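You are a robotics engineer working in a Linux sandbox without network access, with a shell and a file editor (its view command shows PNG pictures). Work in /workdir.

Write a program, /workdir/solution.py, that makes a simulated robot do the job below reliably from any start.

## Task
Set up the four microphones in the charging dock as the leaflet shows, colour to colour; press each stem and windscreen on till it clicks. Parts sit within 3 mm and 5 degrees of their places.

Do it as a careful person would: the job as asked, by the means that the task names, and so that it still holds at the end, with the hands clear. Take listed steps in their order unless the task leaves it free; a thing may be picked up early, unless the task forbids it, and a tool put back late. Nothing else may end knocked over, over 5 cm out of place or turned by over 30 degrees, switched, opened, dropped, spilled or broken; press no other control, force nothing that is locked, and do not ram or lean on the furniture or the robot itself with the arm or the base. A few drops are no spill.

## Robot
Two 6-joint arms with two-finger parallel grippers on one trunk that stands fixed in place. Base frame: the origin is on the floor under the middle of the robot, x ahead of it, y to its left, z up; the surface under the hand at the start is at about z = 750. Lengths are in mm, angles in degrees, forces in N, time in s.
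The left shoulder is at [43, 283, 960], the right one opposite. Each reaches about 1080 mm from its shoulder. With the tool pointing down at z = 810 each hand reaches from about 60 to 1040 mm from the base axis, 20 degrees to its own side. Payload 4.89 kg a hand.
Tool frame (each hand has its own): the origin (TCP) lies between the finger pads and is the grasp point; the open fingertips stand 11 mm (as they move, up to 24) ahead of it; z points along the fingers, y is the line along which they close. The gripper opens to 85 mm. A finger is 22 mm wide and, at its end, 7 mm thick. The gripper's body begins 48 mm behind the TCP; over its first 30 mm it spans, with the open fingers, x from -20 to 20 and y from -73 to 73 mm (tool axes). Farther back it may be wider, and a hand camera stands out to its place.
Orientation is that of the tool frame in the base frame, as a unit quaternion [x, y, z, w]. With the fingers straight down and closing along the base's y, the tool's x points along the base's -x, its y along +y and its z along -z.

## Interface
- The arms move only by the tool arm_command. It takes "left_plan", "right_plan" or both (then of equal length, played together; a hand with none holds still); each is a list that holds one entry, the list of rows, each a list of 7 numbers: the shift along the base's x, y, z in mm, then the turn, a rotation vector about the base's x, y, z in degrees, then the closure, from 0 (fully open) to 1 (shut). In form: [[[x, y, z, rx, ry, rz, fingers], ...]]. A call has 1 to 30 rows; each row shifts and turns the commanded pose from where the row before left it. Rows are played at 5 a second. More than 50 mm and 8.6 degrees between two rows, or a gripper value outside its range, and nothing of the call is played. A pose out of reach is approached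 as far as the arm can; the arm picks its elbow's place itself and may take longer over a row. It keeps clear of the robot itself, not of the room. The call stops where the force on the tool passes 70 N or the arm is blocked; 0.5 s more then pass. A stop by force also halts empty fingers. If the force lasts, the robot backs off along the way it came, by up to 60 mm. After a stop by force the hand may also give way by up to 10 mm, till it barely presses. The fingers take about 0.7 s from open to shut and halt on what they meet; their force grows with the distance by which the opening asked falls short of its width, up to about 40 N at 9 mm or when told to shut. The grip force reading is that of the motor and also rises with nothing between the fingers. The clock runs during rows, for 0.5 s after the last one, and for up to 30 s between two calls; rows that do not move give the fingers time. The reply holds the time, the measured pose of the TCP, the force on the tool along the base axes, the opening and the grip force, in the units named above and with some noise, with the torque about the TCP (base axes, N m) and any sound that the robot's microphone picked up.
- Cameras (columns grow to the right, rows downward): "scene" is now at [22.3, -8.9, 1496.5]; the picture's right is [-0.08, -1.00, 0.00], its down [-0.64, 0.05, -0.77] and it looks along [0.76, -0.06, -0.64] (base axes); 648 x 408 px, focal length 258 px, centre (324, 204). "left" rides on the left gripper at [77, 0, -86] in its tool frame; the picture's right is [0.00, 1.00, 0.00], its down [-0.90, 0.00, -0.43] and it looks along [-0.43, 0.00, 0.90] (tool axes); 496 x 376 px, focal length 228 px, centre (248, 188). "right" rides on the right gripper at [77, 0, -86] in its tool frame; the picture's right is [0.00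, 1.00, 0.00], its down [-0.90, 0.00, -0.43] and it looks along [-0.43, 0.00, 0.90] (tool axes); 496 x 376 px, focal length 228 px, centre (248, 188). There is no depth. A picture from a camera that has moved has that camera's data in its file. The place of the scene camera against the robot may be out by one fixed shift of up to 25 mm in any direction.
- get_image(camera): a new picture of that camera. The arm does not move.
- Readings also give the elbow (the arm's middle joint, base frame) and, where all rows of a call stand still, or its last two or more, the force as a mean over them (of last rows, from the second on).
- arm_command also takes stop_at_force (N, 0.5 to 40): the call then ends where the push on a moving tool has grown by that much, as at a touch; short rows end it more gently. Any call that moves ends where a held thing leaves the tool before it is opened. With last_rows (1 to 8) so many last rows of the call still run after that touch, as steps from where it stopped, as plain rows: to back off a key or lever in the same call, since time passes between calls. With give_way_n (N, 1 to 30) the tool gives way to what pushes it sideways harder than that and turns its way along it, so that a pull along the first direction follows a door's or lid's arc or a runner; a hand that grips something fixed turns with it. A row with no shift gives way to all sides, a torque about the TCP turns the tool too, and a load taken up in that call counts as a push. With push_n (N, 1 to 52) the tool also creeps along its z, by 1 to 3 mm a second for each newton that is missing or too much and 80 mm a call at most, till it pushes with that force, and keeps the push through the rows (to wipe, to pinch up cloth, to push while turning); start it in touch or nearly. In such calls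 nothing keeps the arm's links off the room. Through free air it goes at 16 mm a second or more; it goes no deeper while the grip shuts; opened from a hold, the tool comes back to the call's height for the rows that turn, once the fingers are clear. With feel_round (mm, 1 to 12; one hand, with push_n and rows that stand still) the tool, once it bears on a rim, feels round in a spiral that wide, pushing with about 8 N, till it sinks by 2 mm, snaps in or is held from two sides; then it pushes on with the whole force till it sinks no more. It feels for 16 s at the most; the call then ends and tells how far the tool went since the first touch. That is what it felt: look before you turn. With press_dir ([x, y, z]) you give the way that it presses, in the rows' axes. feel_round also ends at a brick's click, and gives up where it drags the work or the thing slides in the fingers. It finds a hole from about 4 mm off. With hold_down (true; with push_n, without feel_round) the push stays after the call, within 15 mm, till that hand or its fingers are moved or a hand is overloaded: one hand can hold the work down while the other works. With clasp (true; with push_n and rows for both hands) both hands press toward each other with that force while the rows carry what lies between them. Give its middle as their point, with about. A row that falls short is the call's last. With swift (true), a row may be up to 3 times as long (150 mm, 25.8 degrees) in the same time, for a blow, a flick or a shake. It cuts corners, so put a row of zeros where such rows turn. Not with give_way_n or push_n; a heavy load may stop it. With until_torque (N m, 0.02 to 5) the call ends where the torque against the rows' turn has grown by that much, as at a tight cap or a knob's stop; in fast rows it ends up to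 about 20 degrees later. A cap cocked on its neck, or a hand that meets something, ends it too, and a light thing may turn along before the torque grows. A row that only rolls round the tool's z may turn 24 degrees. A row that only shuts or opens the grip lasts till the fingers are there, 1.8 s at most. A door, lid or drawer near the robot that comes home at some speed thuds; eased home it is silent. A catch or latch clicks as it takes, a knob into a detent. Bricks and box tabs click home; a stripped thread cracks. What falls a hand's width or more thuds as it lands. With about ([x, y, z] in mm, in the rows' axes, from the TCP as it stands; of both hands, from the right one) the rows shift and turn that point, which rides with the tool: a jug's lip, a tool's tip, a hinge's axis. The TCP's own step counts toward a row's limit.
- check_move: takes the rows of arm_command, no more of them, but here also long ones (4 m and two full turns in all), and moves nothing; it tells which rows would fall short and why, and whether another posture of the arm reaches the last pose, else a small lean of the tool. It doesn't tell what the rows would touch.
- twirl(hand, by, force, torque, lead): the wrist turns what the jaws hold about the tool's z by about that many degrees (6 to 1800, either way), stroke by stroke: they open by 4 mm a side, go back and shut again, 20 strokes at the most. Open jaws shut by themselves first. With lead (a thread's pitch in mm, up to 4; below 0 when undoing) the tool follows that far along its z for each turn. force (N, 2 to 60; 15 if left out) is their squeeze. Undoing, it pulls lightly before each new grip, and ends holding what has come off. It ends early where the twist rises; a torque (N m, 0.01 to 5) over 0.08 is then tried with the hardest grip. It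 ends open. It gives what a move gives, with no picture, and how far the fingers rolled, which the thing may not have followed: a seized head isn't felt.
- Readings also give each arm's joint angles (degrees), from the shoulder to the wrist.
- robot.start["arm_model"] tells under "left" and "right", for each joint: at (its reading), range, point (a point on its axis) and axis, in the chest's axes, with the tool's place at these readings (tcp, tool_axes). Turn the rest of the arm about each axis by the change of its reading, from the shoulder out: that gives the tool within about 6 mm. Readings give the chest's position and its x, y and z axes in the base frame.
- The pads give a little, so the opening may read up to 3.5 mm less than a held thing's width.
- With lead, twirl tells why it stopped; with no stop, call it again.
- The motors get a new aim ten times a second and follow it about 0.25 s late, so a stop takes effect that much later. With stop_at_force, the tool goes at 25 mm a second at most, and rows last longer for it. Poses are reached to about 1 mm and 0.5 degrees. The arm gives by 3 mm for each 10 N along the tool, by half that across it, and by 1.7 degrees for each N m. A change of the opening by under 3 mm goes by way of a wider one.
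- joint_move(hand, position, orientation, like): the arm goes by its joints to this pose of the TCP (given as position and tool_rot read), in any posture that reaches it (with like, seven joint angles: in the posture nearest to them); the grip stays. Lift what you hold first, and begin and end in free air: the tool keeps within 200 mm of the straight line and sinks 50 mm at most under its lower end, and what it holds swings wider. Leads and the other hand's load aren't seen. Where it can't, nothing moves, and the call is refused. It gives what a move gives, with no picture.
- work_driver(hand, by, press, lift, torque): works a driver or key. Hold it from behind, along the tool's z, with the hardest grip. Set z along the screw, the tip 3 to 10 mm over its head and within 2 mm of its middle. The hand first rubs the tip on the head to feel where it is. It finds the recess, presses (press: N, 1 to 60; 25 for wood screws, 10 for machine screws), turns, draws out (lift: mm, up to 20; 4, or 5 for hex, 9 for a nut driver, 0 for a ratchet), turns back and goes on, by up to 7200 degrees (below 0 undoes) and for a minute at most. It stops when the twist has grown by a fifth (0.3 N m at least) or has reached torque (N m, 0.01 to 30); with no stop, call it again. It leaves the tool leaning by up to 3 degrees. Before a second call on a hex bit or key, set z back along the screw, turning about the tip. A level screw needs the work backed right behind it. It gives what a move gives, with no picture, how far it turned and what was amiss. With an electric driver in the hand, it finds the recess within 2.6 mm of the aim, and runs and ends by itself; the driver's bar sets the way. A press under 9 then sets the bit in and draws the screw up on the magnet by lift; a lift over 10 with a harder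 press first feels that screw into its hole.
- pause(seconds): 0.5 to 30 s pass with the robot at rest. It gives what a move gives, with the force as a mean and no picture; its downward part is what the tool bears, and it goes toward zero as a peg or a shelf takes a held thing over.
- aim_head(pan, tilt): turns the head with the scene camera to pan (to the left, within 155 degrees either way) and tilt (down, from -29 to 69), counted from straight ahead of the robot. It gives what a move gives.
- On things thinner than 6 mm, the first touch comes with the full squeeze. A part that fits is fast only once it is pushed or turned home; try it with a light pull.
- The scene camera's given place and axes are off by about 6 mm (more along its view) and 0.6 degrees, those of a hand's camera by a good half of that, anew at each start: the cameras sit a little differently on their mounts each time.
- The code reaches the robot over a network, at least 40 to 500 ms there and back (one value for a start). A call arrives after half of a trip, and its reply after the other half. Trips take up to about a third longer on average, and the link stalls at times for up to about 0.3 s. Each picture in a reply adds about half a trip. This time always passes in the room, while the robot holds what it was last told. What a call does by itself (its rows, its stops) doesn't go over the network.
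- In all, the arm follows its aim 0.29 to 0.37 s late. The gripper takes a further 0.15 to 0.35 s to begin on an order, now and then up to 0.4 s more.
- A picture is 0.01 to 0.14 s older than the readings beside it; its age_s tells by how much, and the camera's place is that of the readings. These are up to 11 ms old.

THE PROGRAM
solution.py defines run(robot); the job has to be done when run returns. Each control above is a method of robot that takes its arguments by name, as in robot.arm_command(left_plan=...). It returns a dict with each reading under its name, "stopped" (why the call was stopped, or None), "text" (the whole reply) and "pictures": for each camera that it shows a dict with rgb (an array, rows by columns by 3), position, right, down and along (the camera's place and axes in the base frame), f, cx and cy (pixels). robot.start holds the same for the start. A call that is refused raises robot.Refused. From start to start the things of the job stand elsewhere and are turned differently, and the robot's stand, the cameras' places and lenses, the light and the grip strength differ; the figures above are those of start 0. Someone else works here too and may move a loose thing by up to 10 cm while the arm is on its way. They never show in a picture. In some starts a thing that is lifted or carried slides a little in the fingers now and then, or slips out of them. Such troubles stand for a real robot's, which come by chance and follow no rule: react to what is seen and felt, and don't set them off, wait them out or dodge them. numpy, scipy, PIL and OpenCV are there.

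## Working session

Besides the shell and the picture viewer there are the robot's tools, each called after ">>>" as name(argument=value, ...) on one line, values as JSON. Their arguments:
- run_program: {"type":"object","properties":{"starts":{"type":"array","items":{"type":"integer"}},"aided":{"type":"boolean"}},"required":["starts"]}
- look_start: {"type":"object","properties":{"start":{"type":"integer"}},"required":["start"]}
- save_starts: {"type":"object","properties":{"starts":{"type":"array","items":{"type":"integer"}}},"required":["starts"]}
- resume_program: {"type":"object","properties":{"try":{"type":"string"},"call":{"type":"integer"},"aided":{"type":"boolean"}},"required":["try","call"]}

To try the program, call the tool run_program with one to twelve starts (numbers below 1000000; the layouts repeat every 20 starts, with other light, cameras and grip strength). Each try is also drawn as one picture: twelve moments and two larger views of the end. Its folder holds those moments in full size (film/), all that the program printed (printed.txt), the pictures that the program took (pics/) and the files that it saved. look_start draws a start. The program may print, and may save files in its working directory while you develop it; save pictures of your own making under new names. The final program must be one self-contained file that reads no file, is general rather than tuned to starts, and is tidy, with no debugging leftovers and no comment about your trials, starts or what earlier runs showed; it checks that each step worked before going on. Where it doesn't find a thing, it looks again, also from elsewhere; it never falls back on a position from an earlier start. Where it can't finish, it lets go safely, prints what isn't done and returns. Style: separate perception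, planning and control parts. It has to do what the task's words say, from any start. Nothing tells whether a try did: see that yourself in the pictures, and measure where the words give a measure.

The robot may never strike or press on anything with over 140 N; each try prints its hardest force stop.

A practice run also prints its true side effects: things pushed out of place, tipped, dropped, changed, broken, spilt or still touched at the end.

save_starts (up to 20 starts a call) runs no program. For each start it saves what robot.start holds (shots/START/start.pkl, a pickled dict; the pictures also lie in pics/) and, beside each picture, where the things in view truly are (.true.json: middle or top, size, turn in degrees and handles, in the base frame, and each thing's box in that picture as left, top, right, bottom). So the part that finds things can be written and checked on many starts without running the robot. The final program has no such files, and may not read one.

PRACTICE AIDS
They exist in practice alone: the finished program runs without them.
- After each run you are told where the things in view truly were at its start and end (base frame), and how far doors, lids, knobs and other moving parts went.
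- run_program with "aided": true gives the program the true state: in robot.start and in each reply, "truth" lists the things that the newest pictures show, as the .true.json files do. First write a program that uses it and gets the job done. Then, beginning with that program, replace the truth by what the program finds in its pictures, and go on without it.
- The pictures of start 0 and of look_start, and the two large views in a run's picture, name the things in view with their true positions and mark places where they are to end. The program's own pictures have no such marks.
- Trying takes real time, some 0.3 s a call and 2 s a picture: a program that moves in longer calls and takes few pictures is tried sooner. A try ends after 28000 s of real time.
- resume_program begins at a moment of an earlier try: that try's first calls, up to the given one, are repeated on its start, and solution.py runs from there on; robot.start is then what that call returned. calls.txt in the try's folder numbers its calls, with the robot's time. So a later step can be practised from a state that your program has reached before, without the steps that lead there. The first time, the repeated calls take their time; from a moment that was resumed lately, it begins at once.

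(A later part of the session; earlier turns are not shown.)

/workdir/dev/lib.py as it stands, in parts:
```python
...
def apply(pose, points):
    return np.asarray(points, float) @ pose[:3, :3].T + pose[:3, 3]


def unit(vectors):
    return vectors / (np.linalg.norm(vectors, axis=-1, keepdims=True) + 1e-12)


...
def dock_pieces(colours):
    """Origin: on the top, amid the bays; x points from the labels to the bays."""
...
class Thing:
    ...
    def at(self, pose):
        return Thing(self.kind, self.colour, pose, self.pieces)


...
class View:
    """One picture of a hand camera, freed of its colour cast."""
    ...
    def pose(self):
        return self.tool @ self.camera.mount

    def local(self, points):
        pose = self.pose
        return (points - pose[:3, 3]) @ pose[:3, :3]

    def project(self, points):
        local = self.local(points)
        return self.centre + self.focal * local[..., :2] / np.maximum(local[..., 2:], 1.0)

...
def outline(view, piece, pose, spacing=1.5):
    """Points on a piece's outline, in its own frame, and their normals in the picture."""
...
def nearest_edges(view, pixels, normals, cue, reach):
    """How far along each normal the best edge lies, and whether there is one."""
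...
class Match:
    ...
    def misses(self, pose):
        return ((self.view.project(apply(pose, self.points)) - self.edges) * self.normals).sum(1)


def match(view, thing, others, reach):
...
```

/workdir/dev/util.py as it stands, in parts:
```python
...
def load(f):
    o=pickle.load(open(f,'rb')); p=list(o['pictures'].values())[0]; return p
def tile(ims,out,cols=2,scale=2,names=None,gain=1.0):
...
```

```bash
cd /workdir/runs/005_start0; grep -n "heard" printed.txt | cut -c1-420; sed -n 353,520p printed.txt | grep -v " 2r d" | cut -c1-190; grep -m1 STOP printed.txt
```

```text
298:   [213] t346.9 r 9r d[  0.   0. -21.] {'stop_at_force': 6} at [797.3, -194.9, 960.2] F [-0.5, 0.5, -0.2] w 11.6 39.8 STOP stopped in row 9 (right hand): the force on the tool changed by as much as was asked; the commanded pose now lies on the row's line, as far along as the tool got ['heard: snap', "stopped in row 9 (right hand): the force on the tool changed by as much as was asked; the commanded pose now lies 
335:   [240] t384.8 r 9r d[  0.   0. -21.] {'stop_at_force': 6} at [802.6, -121.4, 961.9] F [1.4, -0.3, 0.8] w 11.7 39.9 STOP stopped in row 8 (right hand): the force on the tool changed by as much as was asked; the commanded pose now lies on the row's line, as far along as the tool got ['heard: snap', "stopped in row 8 (right hand): the force on the tool changed by as much as was asked; the commanded pose now lies o
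369:   [264] t423.1 l 9r d[  0.   0. -21.] {'stop_at_force': 6} at [800.2, -48.6, 961.5] F [-0.4, 0.5, 1.5] w 11.9 39.6 STOP stopped in row 9 (left hand): the force on the tool changed by as much as was asked; the commanded pose now lies on the row's line, as far along as the tool got ['heard: snap', "stopped in row 9 (left hand): the force on the tool changed by as much as was asked; the commanded pose now lies on t
405:   [290] t457.7 l 9r d[  0.   0. -21.] {'stop_at_force': 6} at [801.6, 24.2, 962.2] F [1.6, 0.5, 0.1] w 11.4 40.3 STOP stopped in row 9 (left hand): the force on the tool changed by as much as was asked; the commanded pose now lies on the row's line, as far along as the tool got ['heard: snap', "stopped in row 9 (left hand): the force on the tool changed by as much as was asked; the commanded pose now lies on the
437:   [312] t497.6 r 13r d[  0.   0. -32.] {'stop_at_force': 6} at [803.9, -194.4, 965.7] F [-0.2, -0.6, 0.1] w 27.9 39.5 STOP stopped in row 13 (right hand): the force on the tool changed by as much as was asked; the commanded pose now lies on the row's line, as far along as the tool got ['heard: snap', "stopped in row 13 (right hand): the force on the tool changed by as much as was asked; the commanded pose now li
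471:   [336] t536.0 r 13r d[  0.   0. -32.] {'stop_at_force': 6} at [803.6, -121.2, 964.4] F [-1.4, -0.5, 1.2] w 28.1 40.2 STOP stopped in row 13 (right hand): the force on the tool changed by as much as was asked; the commanded pose now lies on the row's line, as far along as the tool got ['heard: snap', "stopped in row 13 (right hand): the force on the tool changed by as much as was asked; the commanded pose now li
504:   [359] t574.5 l 13r d[  0.   0. -32.] {'stop_at_force': 6} at [802.5, -48.1, 965.3] F [-0.4, 0.0, 1.5] w 27.6 40.0 STOP stopped in row 12 (left hand): the force on the tool changed by as much as was asked; the commanded pose now lies on the row's line, as far along as the tool got ['heard: snap', "stopped in row 12 (left hand): the force on the tool changed by as much as was asked; the commanded pose now lies o
539:   [384] t612.8 l 13r d[  0.   0. -32.] {'stop_at_force': 6} at [803.0, 24.4, 965.0] F [-0.7, 0.2, 2.6] w 27.8 39.7  ['heard: snap'] ['heard']
   [251] t405.2 l 18r d[ 433.7 -353.1  -97.5]  at [913.9, 127.0, 992.9] F [0.3, -0.3, 0.2] w 29.4 0.0   
   fit blue stem v[252] s0.91 n159 at [916.1 124.1 772.5] yaw 0.0 tilt 0.1 moved [-0.7 -1.   0. ] truth [916.0, 125.0, 861.0] yaw -84.0 tilt 0 err [-0.  -0.7 -0. ]
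   [255] t409.6 l 6r d[  0.    0.  -21.9] {'stop_at_force': 8} at [912.9, 124.6, 951.1] F [-0.2, -0.8, 0.1] w 29.4 0.1   
   [256] t411.5 l 3r d[0. 0. 0.]  at [912.9, 124.6, 951.2] F [-0.3, -0.5, 0.3] w 11.9 40.0   
   [257] t412.8 l 3r d[ 0.  0. 18.]  at [913.9, 124.5, 968.7] F [-0.4, 0.1, -0.3] w 11.9 39.9   
   [259] t417.3 l 13r d[-113.4 -173.   -11.4]  at [799.4, -48.2, 989.3] F [-0.1, 0.1, -0.7] w 11.9 39.7   
   fit blue stem v[260] s0.47 n154 at [800.6 -47.9 810.7] yaw 15.4 tilt 0.5 moved [-1.3  0.1  0.2] truth [802.0, -48.0, 899.0] yaw -69.0 tilt 0 err [-0.7 -0.   0.2]
in hand change [ 1.23  0.08 -0.44] 0.38
   fit blue base v[260] s1.00 n255 at [805.9 -48.7 762.5] yaw 0.5 tilt 0.2 moved [-0.1  0.1  0.1] truth [806.0, -48.0, 779.0] yaw -90.0 tilt 0 err [-0.1 -0.7  0.5]
entry error [ 0.04 -0.27 -0.08]
   [264] t423.1 l 9r d[  0.   0. -21.] {'stop_at_force': 6} at [800.2, -48.6, 961.5] F [-0.4, 0.5, 1.5] w 11.9 39.6 STOP stopped in row 9 (left hand): the force on the tool changed by as muc
seat error [-0.4   0.24  1.62]
   [265] t424.6 l 4r d[ 0.   0.  -1.5]  at [800.2, -48.5, 961.4] F [-0.4, 0.6, 2.0] w 11.9 39.7   
seat error [-0.4   0.34  1.52]
   [266] t426.2 l 4r d[ 0.   0.  -1.5]  at [800.1, -48.5, 961.4] F [0.0, 1.1, 6.2] w 11.9 39.4   
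seat error [-0.5   0.34  1.52]
   [267] t427.7 l 4r d[ 0.   0.  -1.5]  at [800.1, -48.5, 961.4] F [-0.1, 0.5, 6.8] w 11.9 39.6   
seat error [-0.14  0.34  1.52]
   [268] t429.2 l 4r d[ 0.   0.  -1.5]  at [800.4, -48.6, 961.4] F [-2.1, 0.7, 11.0] w 11.9 40.1   
seat error [-0.2   0.24  1.52]
   [269] t430.7 l 4r d[ 0.   0.  -1.5]  at [800.2, -48.6, 961.4] F [-0.5, 0.5, 12.7] w 11.9 39.8   
seat error [-0.04  0.24  1.52]
   [271] t433.0 l 3r d[0. 0. 0.]  at [800.3, -48.6, 961.4] F [0.5, 0.2, -0.4] w 29.8 0.0   
   [272] t434.5 l 4r d[ 0.  0. 42.]  at [800.1, -49.6, 996.2] F [-1.2, -0.6, 1.1] w 29.8 0.0   
   fit blue stem v[273] s0.58 n166 at [802.2 -48.8 783.2] yaw 0.5 tilt 0.2 moved [ 0.3 -0.   1.7] truth [803.0, -48.0, 871.0] yaw -69.0 tilt 0 err [-0.5 -0.6  0.7]
final [ 0.28 -0.05  1.68]
===== red stem Grasp(hand='left', lean=0, pick_yaw=0, place_yaw=0, merit=np.float64(5.999802165309154))
   [274] t437.5 l 10r d[-39.1 158.8  -2.5]  at [760.5, 109.6, 994.0] F [-0.1, -0.5, 0.3] w 29.8 0.1   
   fit red stem v[275] s0.89 n133 at [761.1 109.5 772.7] yaw -0.0 tilt 0.2 moved [-0.3  0.5  0. ] truth [761.0, 109.0, 861.0] yaw -84.0 tilt 0 err [-0.2  0.5  0.2]
   [276] t439.2 l 4r d[  0.4  -0.2 -20.2]  at [761.4, 109.3, 972.5] F [1.1, 0.4, 0.1] w 29.8 0.0   
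   [278] t442.2 l 6r d[  0.    0.  -21.9] {'stop_at_force': 8} at [760.6, 109.4, 952.3] F [-0.3, -0.1, 0.4] w 29.8 0.2   
   [279] t443.9 l 3r d[0. 0. 0.]  at [760.6, 109.4, 952.2] F [0.2, -0.2, 0.6] w 11.4 40.0   
   [280] t445.3 l 3r d[ 0.  0. 18.]  at [759.9, 109.6, 970.3] F [0.3, 0.7, -0.4] w 11.4 39.3   
   [282] t448.5 l 7r d[ 41.6 -85.5 -12.3]  at [802.3, 24.7, 990.6] F [-0.6, 0.2, -0.6] w 11.4 40.0   
   fit red stem v[283] s0.38 n121 at [801.6  23.3 811.7] yaw -0.0 tilt 0.3 moved [-0.6 -0.   0.9] truth [803.0, 24.0, 899.0] yaw -84.0 tilt 0 err [-1.4 -0.2  1.2]
in hand change [ 0.6  -0.02 -0.88] 0.09
   fit red base v[283] s1.00 n243 at [804.9  24.4 762.5] yaw 0.0 tilt 0.1 moved [0.1 0.1 0.1] truth [805.0, 25.0, 779.0] yaw -90.0 tilt 0 err [-0.  -0.6  0.5]
entry error [-0.1  -0.75  0.27]
   [290] t457.7 l 9r d[  0.   0. -21.] {'stop_at_force': 6} at [801.6, 24.2, 962.2] F [1.6, 0.5, 0.1] w 11.4 40.3 STOP stopped in row 9 (left hand): the force on the tool changed by as much 
seat error [ 0.52 -0.15  1.97]
   [291] t459.2 l 4r d[ 0.   0.  -1.5]  at [801.6, 24.2, 962.2] F [0.1, -0.3, 3.7] w 11.4 39.3   
seat error [ 0.52 -0.15  1.97]
   [292] t460.7 l 4r d[ 0.   0.  -1.5]  at [801.6, 24.2, 962.2] F [0.8, 1.4, 5.3] w 11.4 39.9   
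seat error [ 0.52 -0.15  1.97]
   [293] t462.2 l 4r d[ 0.   0.  -1.5]  at [801.6, 24.2, 962.2] F [-0.1, -0.5, 7.1] w 11.4 39.4   
seat error [ 0.87 -0.14  1.97]
   [294] t463.8 l 4r d[ 0.   0.  -1.5]  at [801.7, 24.2, 962.2] F [-0.4, 1.2, 12.7] w 11.4 39.9   
seat error [ 0.97 -0.14  1.97]
   [295] t465.3 l 4r d[ 0.   0.  -1.5]  at [801.7, 24.2, 962.2] F [-0.3, -0.2, 11.6] w 11.4 40.0   
seat error [ 1.33 -0.14  1.97]
   [297] t467.6 l 3r d[0. 0. 0.]  at [801.7, 24.1, 962.2] F [-0.3, -0.3, -0.3] w 30.7 0.1   
   [298] t469.1 l 4r d[ 0.  0. 42.]  at [801.8, 24.6, 996.2] F [-0.3, -0.2, 1.3] w 30.7 0.0   
   fit red stem v[299] s0.41 n141 at [801.2  24.6 783.2] yaw 0.0 tilt 0.1 moved [0.3 0.3 1.7] truth [802.0, 24.0, 871.0] yaw -84.0 tilt 0 err [-0.6  0.7  0.7]
final [0.26 0.25 1.71]
===== yellow windscreen Grasp(hand='right', lean=0, pick_yaw=75, place_yaw=0, merit=np.float64(5.774814397912554))
   [300] t474.3 l 20r d[-321.9  455.    94. ]  at [481.1, 478.2, 1091.0] F [-0.2, 0.5, -0.3] w 30.7 0.1   
   [301] t479.2 r 21r d[ 199.1  621.4 -245.2]  at [680.1, 141.0, 843.6] F [0.6, -0.1, 0.6] w 40.4 0.1   
   fit yellow windscreen v[302] s1.00 n98 at [679.5 142.5 770.6] yaw 0.0 tilt 0.0 moved [-0.1  1.   0.1] truth [680.0, 143.0, 790.0] yaw -84.0 tilt 0 err [-0.5 -0.5  0.6]
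   [305] t483.5 r 6r d[  0.   0. -21.] {'stop_at_force': 8} at [677.9, 142.7, 802.7] F [-1.1, 0.4, 0.1] w 40.4 0.0   
   [306] t485.4 r 3r d[0. 0. 0.]  at [678.1, 142.9, 802.9] F [-0.1, 0.2, 1.0] w 27.9 39.6   
   [307] t486.8 r 3r d[ 0.  0. 18.]  at [678.0, 143.1, 819.9] F [-0.6, 1.3, 0.5] w 27.9 39.9   
   [309] t493.2 r 23r d[ 124.  -335.6  146.9]  at [801.9, -193.1, 1004.1] F [0.5, -0.4, 0.3] w 27.9 39.7   
   fit yellow windscreen v[310] s0.82 n89 at [ 801.  -193.1  971.5] yaw -75.0 tilt 0.5 moved [-0.7  1.6 -0.4] truth [802.0, -193.0, 991.0] yaw -159.0 tilt 1 err [-0.8 -0.   0.5]
in hand change [0.69 1.57 0.38] 0.11
   fit yellow stem v[310] s0.56 n107 at [ 803.1 -194.7  781.5] yaw -0.1 tilt 0.2 moved [ 1.5 -0.1  0. ] truth [803.0, -195.0, 871.0] yaw -114.0 tilt 0 err [ 0.4  0.4 -1. ]
entry error [-0.2   0.25 -0.35]
   [312] t497.6 r 13r d[  0.   0. -32.] {'stop_at_force': 6} at [803.9, -194.4, 965.7] F [-0.2, -0.6, 0.1] w 27.9 39.5 STOP stopped in row 13 (right hand): the force on the tool changed by a
seat error [-0.17 -0.05  0.65]
   [313] t499.1 r 4r d[ 0.   0.  -1.5]  at [803.8, -194.4, 965.7] F [0.0, -1.0, 3.0] w 27.9 40.2   
seat error [-0.27 -0.05  0.65]
   [314] t500.7 r 4r d[ 0.   0.  -1.5]  at [803.8, -194.6, 965.6] F [0.9, -0.7, 6.8] w 27.9 39.5   
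seat error [-0.27 -0.25  0.55]
   [315] t502.2 r 4r d[ 0.   0.  -1.5]  at [803.8, -194.7, 965.6] F [-0.5, 0.0, 7.8] w 27.9 39.3   
seat error [-0.2  -0.28  0.55]
   [316] t503.7 r 4r d[ 0.   0.  -1.5]  at [803.9, -194.7, 965.6] F [-0.8, -0.5, 10.0] w 27.9 40.2   
seat error [-0.1  -0.28  0.55]
   [317] t505.2 r 4r d[ 0.   0.  -1.5]  at [803.9, -194.7, 965.6] F [-1.4, 0.3, 12.9] w 27.9 39.6   
seat error [-0.1  -0.28  0.55]
   [319] t507.5 r 3r d[0. 0. 0.]  at [803.9, -194.6, 965.6] F [-0.3, 0.4, 0.3] w 39.6 0.0   
   [320] t509.0 r 4r d[ 0.  0. 42.]  at [803.0, -193.4, 1000.5] F [0.6, 0.0, -0.8] w 39.6 0.1   
   fit yellow windscreen v[321] s1.00 n103 at [ 803.2 -194.5  933.6] yaw -0.1 tilt 0.2 moved [-0.3 -0.1  1. ] truth [804.0, -195.0, 953.0] yaw -159.0 tilt 0 err [-0.7  0.5  0.6]
final [-0.35 -0.07  1.03]
===== green windscreen Grasp(hand='right', lean=5, pick_yaw=75, place_yaw=0, merit=np.float64(5.024281026898521))
   [322] t514.2 r 19r d[ -45.9  341.6 -156.4]  at [757.8, 146.1, 845.5] F [-0.4, -0.2, -0.2] w 39.6 0.1   
   fit green windscreen v[323] s0.61 n100 at [757.1 150.4 770.4] yaw -0.0 tilt 0.0 moved [-0.1  0.7 -0. ] truth [757.0, 150.0, 790.0] yaw -84.0 tilt 0 err [0.1 0.4 0.4]
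   [324] t515.9 r 4r d[ -1.2   3.  -21.9]  at [756.6, 150.0, 823.4] F [0.2, -0.4, 0.1] w 39.6 0.1   
   [328] t521.2 r 6r d[  0.    0.  -21.4] {'stop_at_force': 8} at [756.6, 149.7, 801.8] F [0.9, -0.3, -0.1] w 39.6 0.1   
   [329] t522.9 r 3r d[0. 0. 0.]  at [756.6, 149.7, 801.7] F [-0.4, 0.5, -0.1] w 28.1 39.8   
   [330] t524.2 r 3r d[ 0.  0. 18.]  at [756.2, 149.3, 820.4] F [-0.5, -0.5, -0.2] w 28.1 39.8   
   [332] t530.5 r 22r d[  45.7 -268.4  146.8]  at [802.0, -119.8, 1003.6] F [0.1, -0.4, 0.1] w 28.1 39.8   
   fit green windscreen v[333] s0.64 n91 at [ 801.8 -119.5  972.2] yaw -75.3 tilt 0.5 moved [-0.6  0.3  0. ] truth [802.0, -120.0, 993.0] yaw -160.0 tilt 1 err [-0.1  0.6 -0.8]
in hand change [ 0.62  0.26 -0.06] 0.08
   fit green stem v[333] s0.39 n124 at [ 803.5 -121.   781.1] yaw -0.2 tilt 0.2 moved [0.9 0.1 0. ] truth [804.0, -121.0, 871.0] yaw -85.0 tilt 0 err [-0.2  0.  -1.4]
entry error [ 0.01  0.07 -0.06]
   [336] t536.0 r 13r d[  0.   0. -32.] {'stop_at_force': 6} at [803.6, -121.2, 964.4] F [-1.4, -0.5, 1.2] w 28.1 40.2 STOP stopped in row 13 (right hand): the force on the tool changed by a
seat error [-0.29 -0.07  0.94]
   [337] t537.5 r 4r d[ 0.   0.  -1.5]  at [803.5, -121.2, 964.4] F [0.1, -1.1, 2.2] w 28.1 39.8   
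seat error [-0.39 -0.07  0.94]
   [338] t539.0 r 4r d[ 0.   0.  -1.5]  at [803.5, -121.2, 964.4] F [-1.6, -0.8, 5.9] w 28.1 40.3   
seat error [-0.33 -0.07  0.94]
   [339] t540.6 r 4r d[ 0.   0.  -1.5]  at [803.5, -121.2, 964.4] F [0.6, -0.3, 8.0] w 28.1 39.4   
seat error [-0.33 -0.07  0.94]
   [340] t542.1 r 4r d[ 0.   0.  -1.5]  at [803.7, -121.2, 964.3] F [-3.8, -1.2, 10.8] w 28.1 39.5   
seat error [-0.19 -0.07  0.84]
   [341] t543.6 r 4r d[ 0.   0.  -1.5]  at [803.8, -121.1, 964.3] F [-3.9, -0.5, 14.4] w 28.1 39.8   
seat error [-0.09 -0.03  0.84]
   [343] t545.9 r 3r d[0. 0. 0.]  at [804.2, -121.4, 964.5] F [-1.0, 0.1, -0.5] w 39.6 0.0   
   [344] t547.4 r 4r d[ 0.  0. 42.]  at [804.1, -121.6, 997.8] F [-0.6, -0.5, -0.4] w 39.6 0.1   
   fit green windscreen v[345] s1.00 n108 at [ 803.5 -120.8  933. ] yaw -0.2 tilt 0.2 moved [-0.5  0.1  0.8] truth [804.0, -121.0, 953.0] yaw -160.0 tilt 0 err [-0.4  0.2 -0. ]
final [-0.53  0.12  0.85]
===== blue windscreen Grasp(hand='left', lean=5, pick_yaw=-75, place_yaw=-30, merit=np.float64(4.495218631316648))
   [346] t552.1 r 18r d[-323.8 -359.1   92.1]  at [479.4, -480.8, 1089.3] F [-0.3, 0.2, 0.6] w 39.6 0.0   
   [347] t556.2 l 17r d[ 353.4 -319.5 -247.1]  at [834.4, 159.2, 845.5] F [-0.8, -0.3, -0.3] w 40.6 0.1   
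   fit blue windscreen v[348] s0.74 n104 at [834.2 157.7 770.5] yaw 0.0 tilt 0.0 moved [-0.6  0.   0.1] truth [835.0, 158.0, 790.0] yaw -84.0 tilt 0 err [-0.8 -0.3  0.5]
   [349] t557.9 l 4r d[  0.   -0.4 -21.3]  at [834.5, 158.2, 823.8] F [0.5, -0.4, 0.5] w 40.6 0.0   
   [351] t560.9 l 6r d[  0.    0.  -21.1] {'stop_at_force': 8} at [834.3, 159.1, 802.2] F [-0.7, 0.5, -0.1] w 40.6 0.0   
   [352] t562.8 l 3r d[0. 0. 0.]  at [834.3, 159.0, 802.2] F [0.5, -0.2, 0.0] w 27.6 39.4   
   [353] t564.2 l 3r d[ 0.  0. 18.]  at [834.3, 158.4, 819.9] F [-0.4, 0.3, 0.8] w 27.6 39.5   
   [355] t569.2 l 16r d[ -32.6 -205.   148.7]  at [801.0, -47.0, 1006.3] F [0.6, 0.0, -0.3] w 27.6 39.7   
   fit blue windscreen v[356] s0.70 n90 at [800.6 -47.3 975.7] yaw 45.2 tilt 0.7 moved [-1.   1.1  1. ] truth [802.0, -48.0, 995.0] yaw -39.0 tilt 0 err [-1.2  0.6  0.7]
in hand change [ 1.27  0.46 -1.07] 0.54
   fit blue stem v[356] s0.52 n128 at [803.  -48.9 781.5] yaw 0.5 tilt 0.2 moved [ 0.8 -0.1  0. ] truth [803.0, -48.0, 871.0] yaw -69.0 tilt 0 err [ 0.3 -0.8 -1. ]
entry error [-0.31 -0.05  0.38]
   [359] t574.5 l 13r d[  0.   0. -32.] {'stop_at_force': 6} at [802.5, -48.1, 965.3] F [-0.4, 0.0, 1.5] w 27.6 40.0 STOP stopped in row 12 (left hand): the force on the tool changed by as m
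seat error [-0.96  0.32  2.08]
   [360] t576.1 l 4r d[ 0.   0.  -1.5]  at [802.4, -48.1, 965.3] F [-0.1, -0.3, 2.4] w 27.6 39.6   
seat error [-1.    0.31  2.08]
   [361] t577.6 l 4r d[ 0.   0.  -1.5]  at [802.3, -48.0, 965.3] F [0.6, 0.1, 5.6] w 27.6 39.7   
seat error [-1.1   0.41  2.08]
   [362] t579.1 l 4r d[ 0.   0.  -1.5]  at [802.3, -48.0, 965.3] F [-0.1, 0.0, 7.0] w 27.6 39.6   
seat error [-1.1   0.41  2.08]
   [363] t580.6 l 4r d[ 0.   0.  -1.5]  at [802.6, -48.0, 965.3] F [-0.9, -0.8, 11.1] w 27.6 40.2   
seat error [-0.8   0.41  2.08]
   [364] t582.1 l 4r d[ 0.   0.  -1.5]  at [802.4, -48.0, 965.3] F [-0.5, 0.5, 11.7] w 27.6 39.5   
seat error [-0.94  0.39  2.08]
   [366] t584.8 l 3r d[0. 0. 0.]  at [802.4, -48.0, 965.3] F [-0.3, -0.6, -0.2] w 40.4 0.0   
   [367] t586.4 l 4r d[ 0.  0. 42.]  at [803.0, -49.0, 999.8] F [-0.4, 0.7, -0.4] w 40.4 0.1   
   fit blue windscreen v[368] s0.99 n112 at [802.9 -49.  934.3] yaw 0.5 tilt 0.2 moved [-0.6 -0.3  1.8] truth [804.0, -49.0, 953.0] yaw -39.0 tilt 0 err [-1.1 -0.   1.3]
final [-0.62 -0.28  1.78]
===== red windscreen Grasp(hand='left', lean=0, pick_yaw=-75, place_yaw=0, merit=np.float64(5.538812728597142))
   [46] t89.4 r 8r d[  0.   0. -16.] {'stop_at_force': 6} at [806.1, -194.5, 797.8] F [0.2, 0.1, 0.1] w 50.1 40.1 STOP stopped in row 8 (right hand): the force on the tool changed by as much as was asked; the commanded pose now lies on the row's line, as far along as the tool got ["stopped in row 8 (right hand): the force on the tool changed by as much as was asked; the commanded pose now lies on the row's line, as far along as the tool got"] 
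```

```bash
cd /workdir; cat dev/util.py; cat > dev/ov.py <<'EOF'
"""overlay of saved fits: ov.py run out name1 name2 ... ; options via env SC (scale), W (crop half size)"""
import sys,pickle,os,glob; sys.path.insert(0,'dev')
from lib import *
from PIL import Image, ImageDraw
class Cam: pass
def load_view(run,n,mount=None):
    d=pickle.load(open(f'{run}/v{n:03d}.pkl','rb')); c=Cam(); c.stated=d['stated']; c.mount=(d['mount'] if mount is None else mount).copy()
    v=View(d['picture'],c,d['opening']); v.truth=d['truth']; v.raw=np.asarray(d['picture']['rgb']); v.opening=d['opening']; return v
def mk(kind,colour,pose):
    return Thing(kind,colour,pose,dock_pieces(['red','blue','green','yellow']) if kind=='dock' else None)
def load_fit(run,name):
    f=pickle.load(open(f'{run}/{name}.pkl','rb'))
    f['vs']=[load_view(run,n,f['mount']) for n in f['views']]
    f['oth']=[mk(*o) for o in f['others']]; f['thing']=mk(f['kind'],f['colour'],f['pose']); return f
def draw(v,things,others=(),centre=None,W=70,SC=5,gain=1.6,grip=True,plain=False,gamma=1.0):
    if centre is None: centre=v.project(apply(things[0].pose,np.mean([p.middle for p in things[0].pieces],0)))
    x0,y0=np.clip(np.round(centre-W),0,v.size-2*W).astype(int)
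    a=(255*np.clip(v.raw[y0:y0+2*W,x0:x0+2*W]*float(gain)/255,0,1)**gamma).astype(np.uint8)
    im=Image.fromarray(a).resize((2*W*SC,2*W*SC),Image.BICUBIC); d=ImageDraw.Draw(im)
    if plain: return im
    def dot(p,c,r=0.8):
        x,y=(p-(x0,y0)+0.5)*SC; d.ellipse([x-r,y-r,x+r,y+r],fill=c)
    for t in things:
        m=match(v,t,[o for o in others if o.pieces is not t.pieces],2)
        px=v.project(apply(t.pose,m.points)); ms=m.misses(t.pose)
        for p,f,e in zip(px,m.found,ms): dot(p,(0,255,0) if f and abs(e)<0.9 else (255,0,255),1.1)
    if grip:
        for pc in v.gripper.pieces:
            pts,_=outline(v,pc,v.tool,3)
            if len(pts):
                for p in v.project(apply(v.tool,pts)): dot(p,(255,160,0))
    return im
def sheet(ims,out,cols=3):
    w,h=ims[0].size; S=Image.new('RGB',(w*cols,h*((len(ims)+cols-1)//cols)))
    for i,im in enumerate(ims): S.paste(im,(w*(i%cols),h*(i//cols)))
    S.save(out)
if __name__=='__main__':
    run,out=sys.argv[1:3]; ims=[]; W=int(os.environ.get('W',70)); SC=int(os.environ.get('SC',4))
    for n in sys.argv[3:]:
        f=load_fit(run,n)
        if os.environ.get('P'): ims.append(draw(f['vs'][-1],[f['thing']],f['oth'],W=W,SC=SC,plain=True,gain=float(os.environ.get('G',1.6))))
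        ims.append(draw(f['vs'][-1],[f['thing']],f['oth'],W=W,SC=SC,gain=float(os.environ.get('G',1.6))))
    sheet(ims,out,int(os.environ.get('C',3)))
EOF
P=1 C=2 W=75 SC=4 G=2.2 python3 dev/ov.py runs/005_start0 pics/o1.png f118_battery_yellow f126_battery_yellow
```

```text
import pickle, numpy as np, cv2
from PIL import Image, ImageDraw
def load(f):
    o=pickle.load(open(f,'rb')); p=list(o['pictures'].values())[0]; return p
def tile(ims,out,cols=2,scale=2,names=None,gain=1.0):
    ims=[Image.fromarray(np.clip(np.asarray(i)*gain,0,255).astype(np.uint8)) for i in ims]
    ims=[i.resize((int(i.width*scale),int(i.height*scale)),Image.BICUBIC) for i in ims]
    w=max(i.width for i in ims);h=max(i.height for i in ims)
    W=Image.new('RGB',(cols*w,((len(ims)+cols-1)//cols)*h))
    for k,i in enumerate(ims):
        if names: ImageDraw.Draw(i).text((3,3),str(names[k]),fill=(255,255,0))
        W.paste(i,((k%cols)*w,(k//cols)*h))
    W.save(out)
def proj(p,X):
    d=np.asarray(X,float)-p['position']; z=d@p['along']
    return np.stack([p['cx']+p['f']*(d@p['right'])/z, p['cy']+p['f']*(d@p['down'])/z],-1)
def rect(p,c,size,z,s=4,yaw=0):
    a=np.radians(yaw); ex=np.array([np.cos(a),np.sin(a),0]); ey=np.array([-np.sin(a),np.cos(a),0])
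    u=(np.arange(size[1]*s)+.5)/s-size[1]/2; v=(np.arange(size[0]*s)+.5)/s-size[0]/2
    X=np.array([c[0],c[1],z])-u[None,:,None]*ey-v[:,None,None]*ex
    q=(proj(p,X)-.5).astype(np.float32)
    return cv2.remap(p['rgb'],q[...,0],q[...,1],cv2.INTER_CUBIC)
```

View /workdir/pics/o1.png

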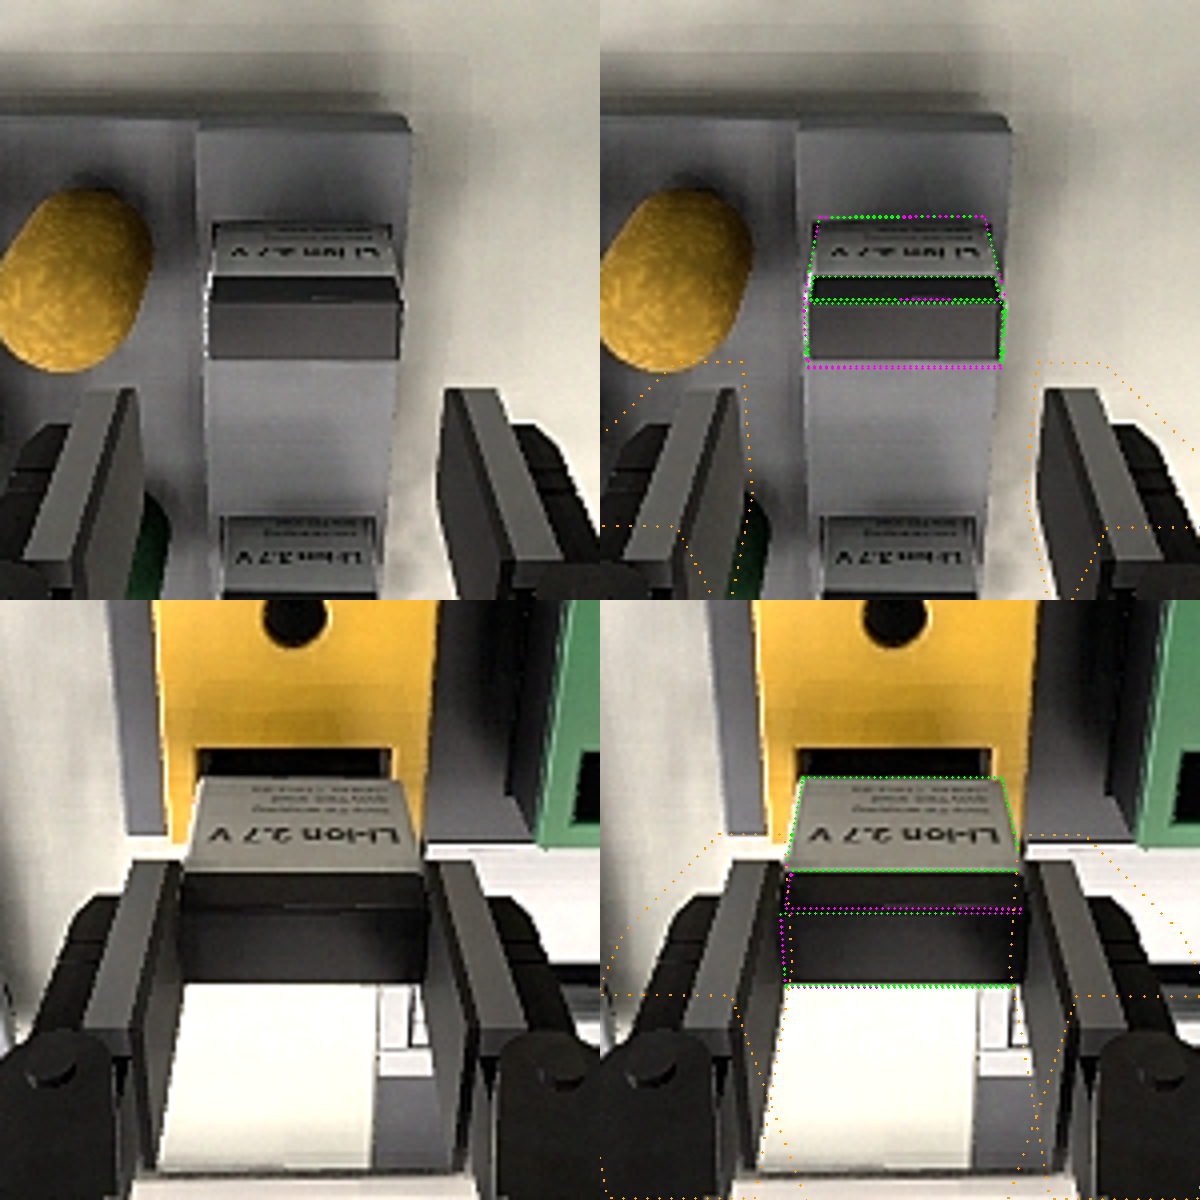

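```bash
cd /workdir; python3 - <<'EOF'
import sys; sys.path.insert(0,'dev')
from ov import *
run='runs/005_start0'
ims=[]
for n in ['f126_battery_yellow','f147_battery_green','f169_battery_blue','f186_battery_red']:
    f=load_fit(run,n); v=f['vs'][0]
    t=f['thing'].at(f['start'])
    T=[x for x in v.truth if 'battery' in x['name']]
    T=min(T,key=lambda x:np.linalg.norm(np.array(x['centre'])-t.pose[:3,3]))
    print(T, apply(t.pose,(0,0,20)).round(1))
    ims.append(draw(v,[t],f['oth'],W=45,SC=7,gain=2.5,grip=False,gamma=0.8))
sheet(ims,'pics/o1.png',2)
EOF
```

```text
{'name': 'battery pack', 'centre': [835.0, -193.0, 828.0], 'size': [36.0, 14.0, 40.0], 'yaw': -90.0, 'tilt': 0, 'foot_top_z': [808.0, 848.0]} [ 835.6 -192.6  828.8]
{'name': 'battery pack', 'centre': [836.0, -120.0, 829.0], 'size': [36.0, 14.0, 40.0], 'yaw': -90.0, 'tilt': 0, 'foot_top_z': [809.0, 849.0]} [ 836.4 -120.9  829.7]
{'name': 'battery pack', 'centre': [834.0, -46.0, 827.0], 'size': [36.0, 14.0, 40.0], 'yaw': -90.0, 'tilt': 0, 'foot_top_z': [807.0, 847.0]} [835.4 -47.2 827.5]
{'name': 'battery pack', 'centre': [833.0, 25.0, 829.0], 'size': [36.0, 14.0, 40.0], 'yaw': -90.0, 'tilt': 0, 'foot_top_z': [809.0, 849.0]} [834.2  25.9 829.6]
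```

View /workdir/pics/o1.png

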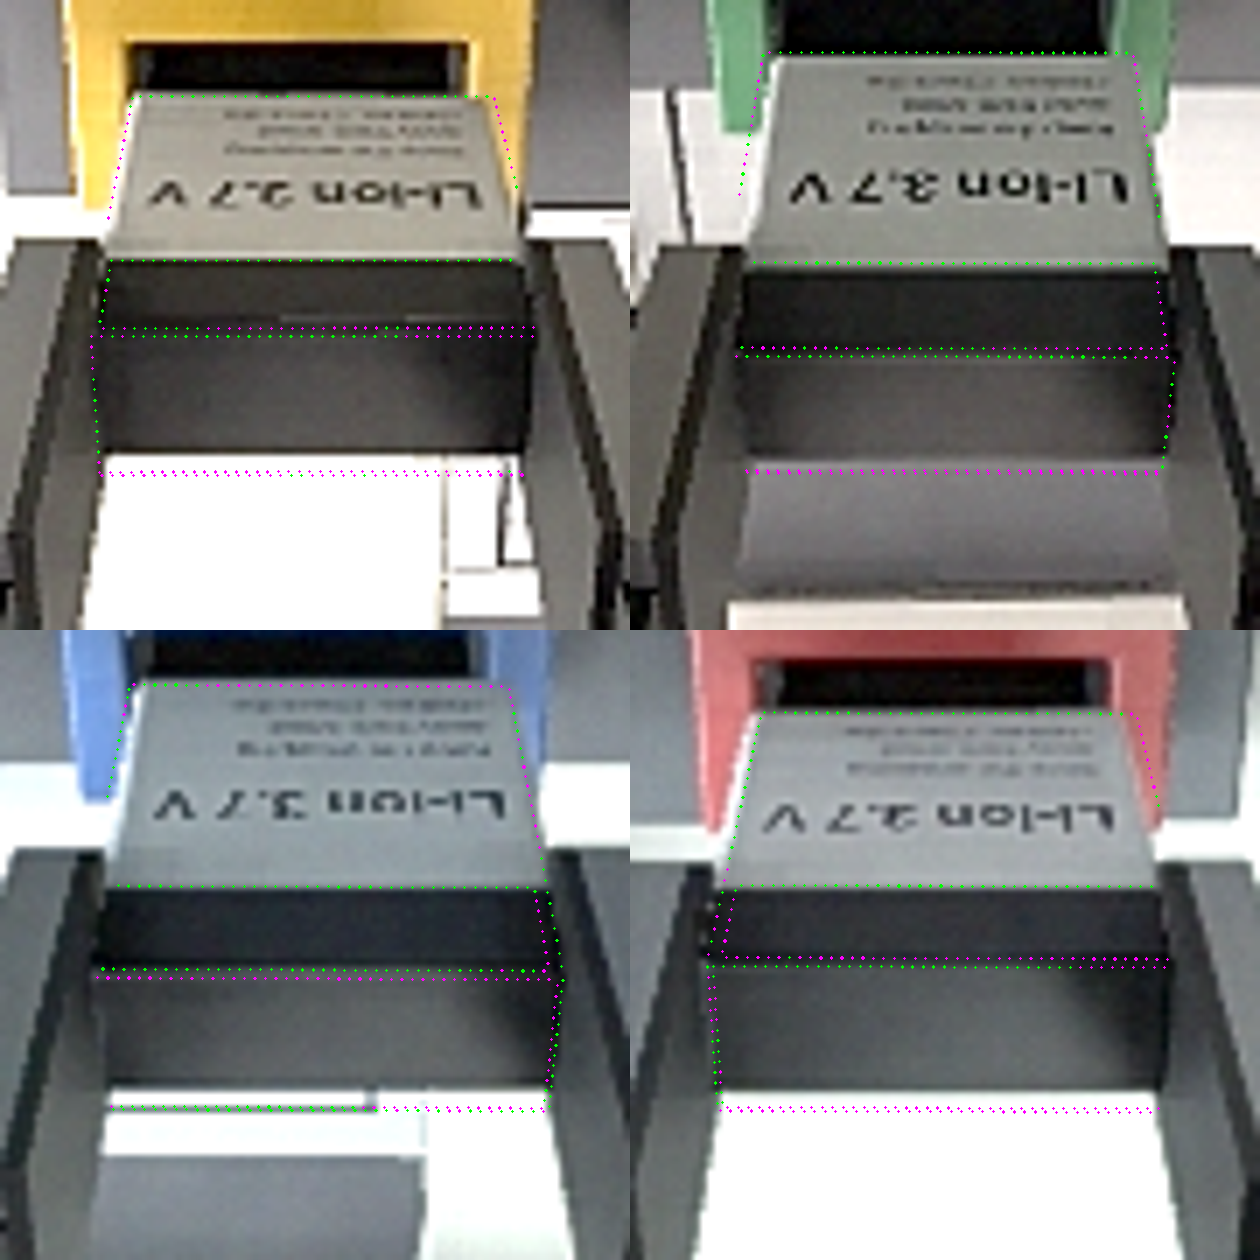

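```bash
cd /workdir; cat > dev/m_bat.py <<'EOF'
import sys; sys.path.insert(0,'dev')
from ov import *
from scipy.optimize import least_squares
run='runs/005_start0'
names=['f126_battery_yellow','f147_battery_green','f169_battery_blue','f186_battery_red','f118_battery_yellow','f135_battery_green','f161_battery_blue','f178_battery_red']
def edge(v,a,b,cue,reach=3):
    s=np.linspace(0.15,0.85,25)[:,None]; P=a*(1-s)+b*s; px=v.project(P); d=unit(px[-1]-px[0]); n=np.tile([d[1],-d[0]],(25,1))
    off,f=nearest_edges(v,px,n,cue,reach)
    # mm per px
    mm=v.local(P)[:,2].mean()/v.focal
    return np.median(off[f])*mm if f.sum()>8 else np.nan, n[0]
for n in names:
    f=load_fit(run,n); v=f['vs'][0]
    T=min([x for x in v.truth if 'battery' in x['name']],key=lambda x:np.linalg.norm(np.array(x['centre'])-f['start'][:3,3]))
    p=f['start'].copy(); p[:3,3]=np.array(T['centre'])-20*p[:3,2]
    A=lambda *x:apply(p,x)
    out={}
    for k,(a,b) in dict(far=((7,-18,40),(7,18,40)),neartop=((-7,-18,40),(-7,18,40)),band=((-7,-18,30),(-7,18,30)),bot=((-7,-18,0),(-7,18,0)),
                        l=((-7,18,10),(-7,18,28)),r=((-7,-18,10),(-7,-18,28)),lt=((-7,18,40),(7,18,40)),rt=((-7,-18,40),(7,-18,40))).items():
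        o,nn=edge(v,A(*a),A(*b),'any'); out[k]=round(float(o*(nn[1] if abs(nn[1])>0.7 else nn[0])),2)
    print(n,out, 'ray',unit(A(0,0,35)-v.pose[:3,3]).round(2))
EOF
python3 dev/m_bat.py
```

```text
f126_battery_yellow {'far': -0.58, 'neartop': 0.28, 'band': 0.83, 'bot': 0.61, 'l': 0.04, 'r': 1.14, 'lt': -0.63, 'rt': 0.33} ray [ 0.59  0.01 -0.81]
f147_battery_green {'far': -0.3, 'neartop': 0.97, 'band': 1.15, 'bot': 1.01, 'l': -0.51, 'r': 0.95, 'lt': -0.63, 'rt': 0.44} ray [ 0.72  0.01 -0.7 ]
f169_battery_blue {'far': -0.1, 'neartop': 0.93, 'band': 1.49, 'bot': 0.78, 'l': -0.46, 'r': 0.61, 'lt': -0.78, 'rt': 0.14} ray [ 0.67  0.01 -0.74]
f186_battery_red {'far': 0.03, 'neartop': 1.58, 'band': 1.51, 'bot': 1.1, 'l': -0.26, 'r': -0.07, 'lt': -0.56, 'rt': 0.18} ray [ 0.59  0.01 -0.81]
f118_battery_yellow {'far': -0.67, 'neartop': 1.2, 'band': 0.71, 'bot': 1.3, 'l': 0.41, 'r': 0.27, 'lt': 0.33, 'rt': 1.38} ray [ 0.47  0.06 -0.88]
f135_battery_green {'far': -0.81, 'neartop': 0.7, 'band': 0.54, 'bot': 0.89, 'l': 0.38, 'r': 0.34, 'lt': -0.11, 'rt': 0.85} ray [ 0.59  0.07 -0.8 ]
f161_battery_blue {'far': 0.02, 'neartop': 1.42, 'band': 1.28, 'bot': 1.71, 'l': 0.38, 'r': -0.18, 'lt': -0.59, 'rt': 0.19} ray [ 0.53  0.07 -0.85]
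f178_battery_red {'far': -0.6, 'neartop': 0.99, 'band': 0.73, 'bot': 1.22, 'l': 0.2, 'r': 0.3, 'lt': 0.18, 'rt': 1.06} ray [ 0.48  0.05 -0.88]
```

```bash
cd /workdir; python3 - <<'EOF'
import sys; sys.path.insert(0,'dev')
from ov import *
run='runs/005_start0'
ims=[]
for n,m in [('f224_stem_green',None),('f233_stem_green','f233_base_green'),('f260_stem_blue','f260_base_blue'),('f249_stem_green',None),('f333_stem_green','f333_windscreen_green'),('f382_stem_red','f382_windscreen_red')]:
    f=load_fit(run,n); v=f['vs'][0]; ts=[f['thing']]
    c=v.project(apply(ts[0].pose,(0,0,115)))
    if m: ts.append(load_fit(run,m)['thing'])
    ims.append(draw(v,ts,[o for o in f['oth'] if (o.kind,o.colour) not in [(t.kind,t.colour) for t in ts]]+ts,centre=c,W=70,SC=4,gain=2.0,gamma=0.8))
sheet(ims,'pics/o1.png',3)
EOF
```

```text
(no output)
```

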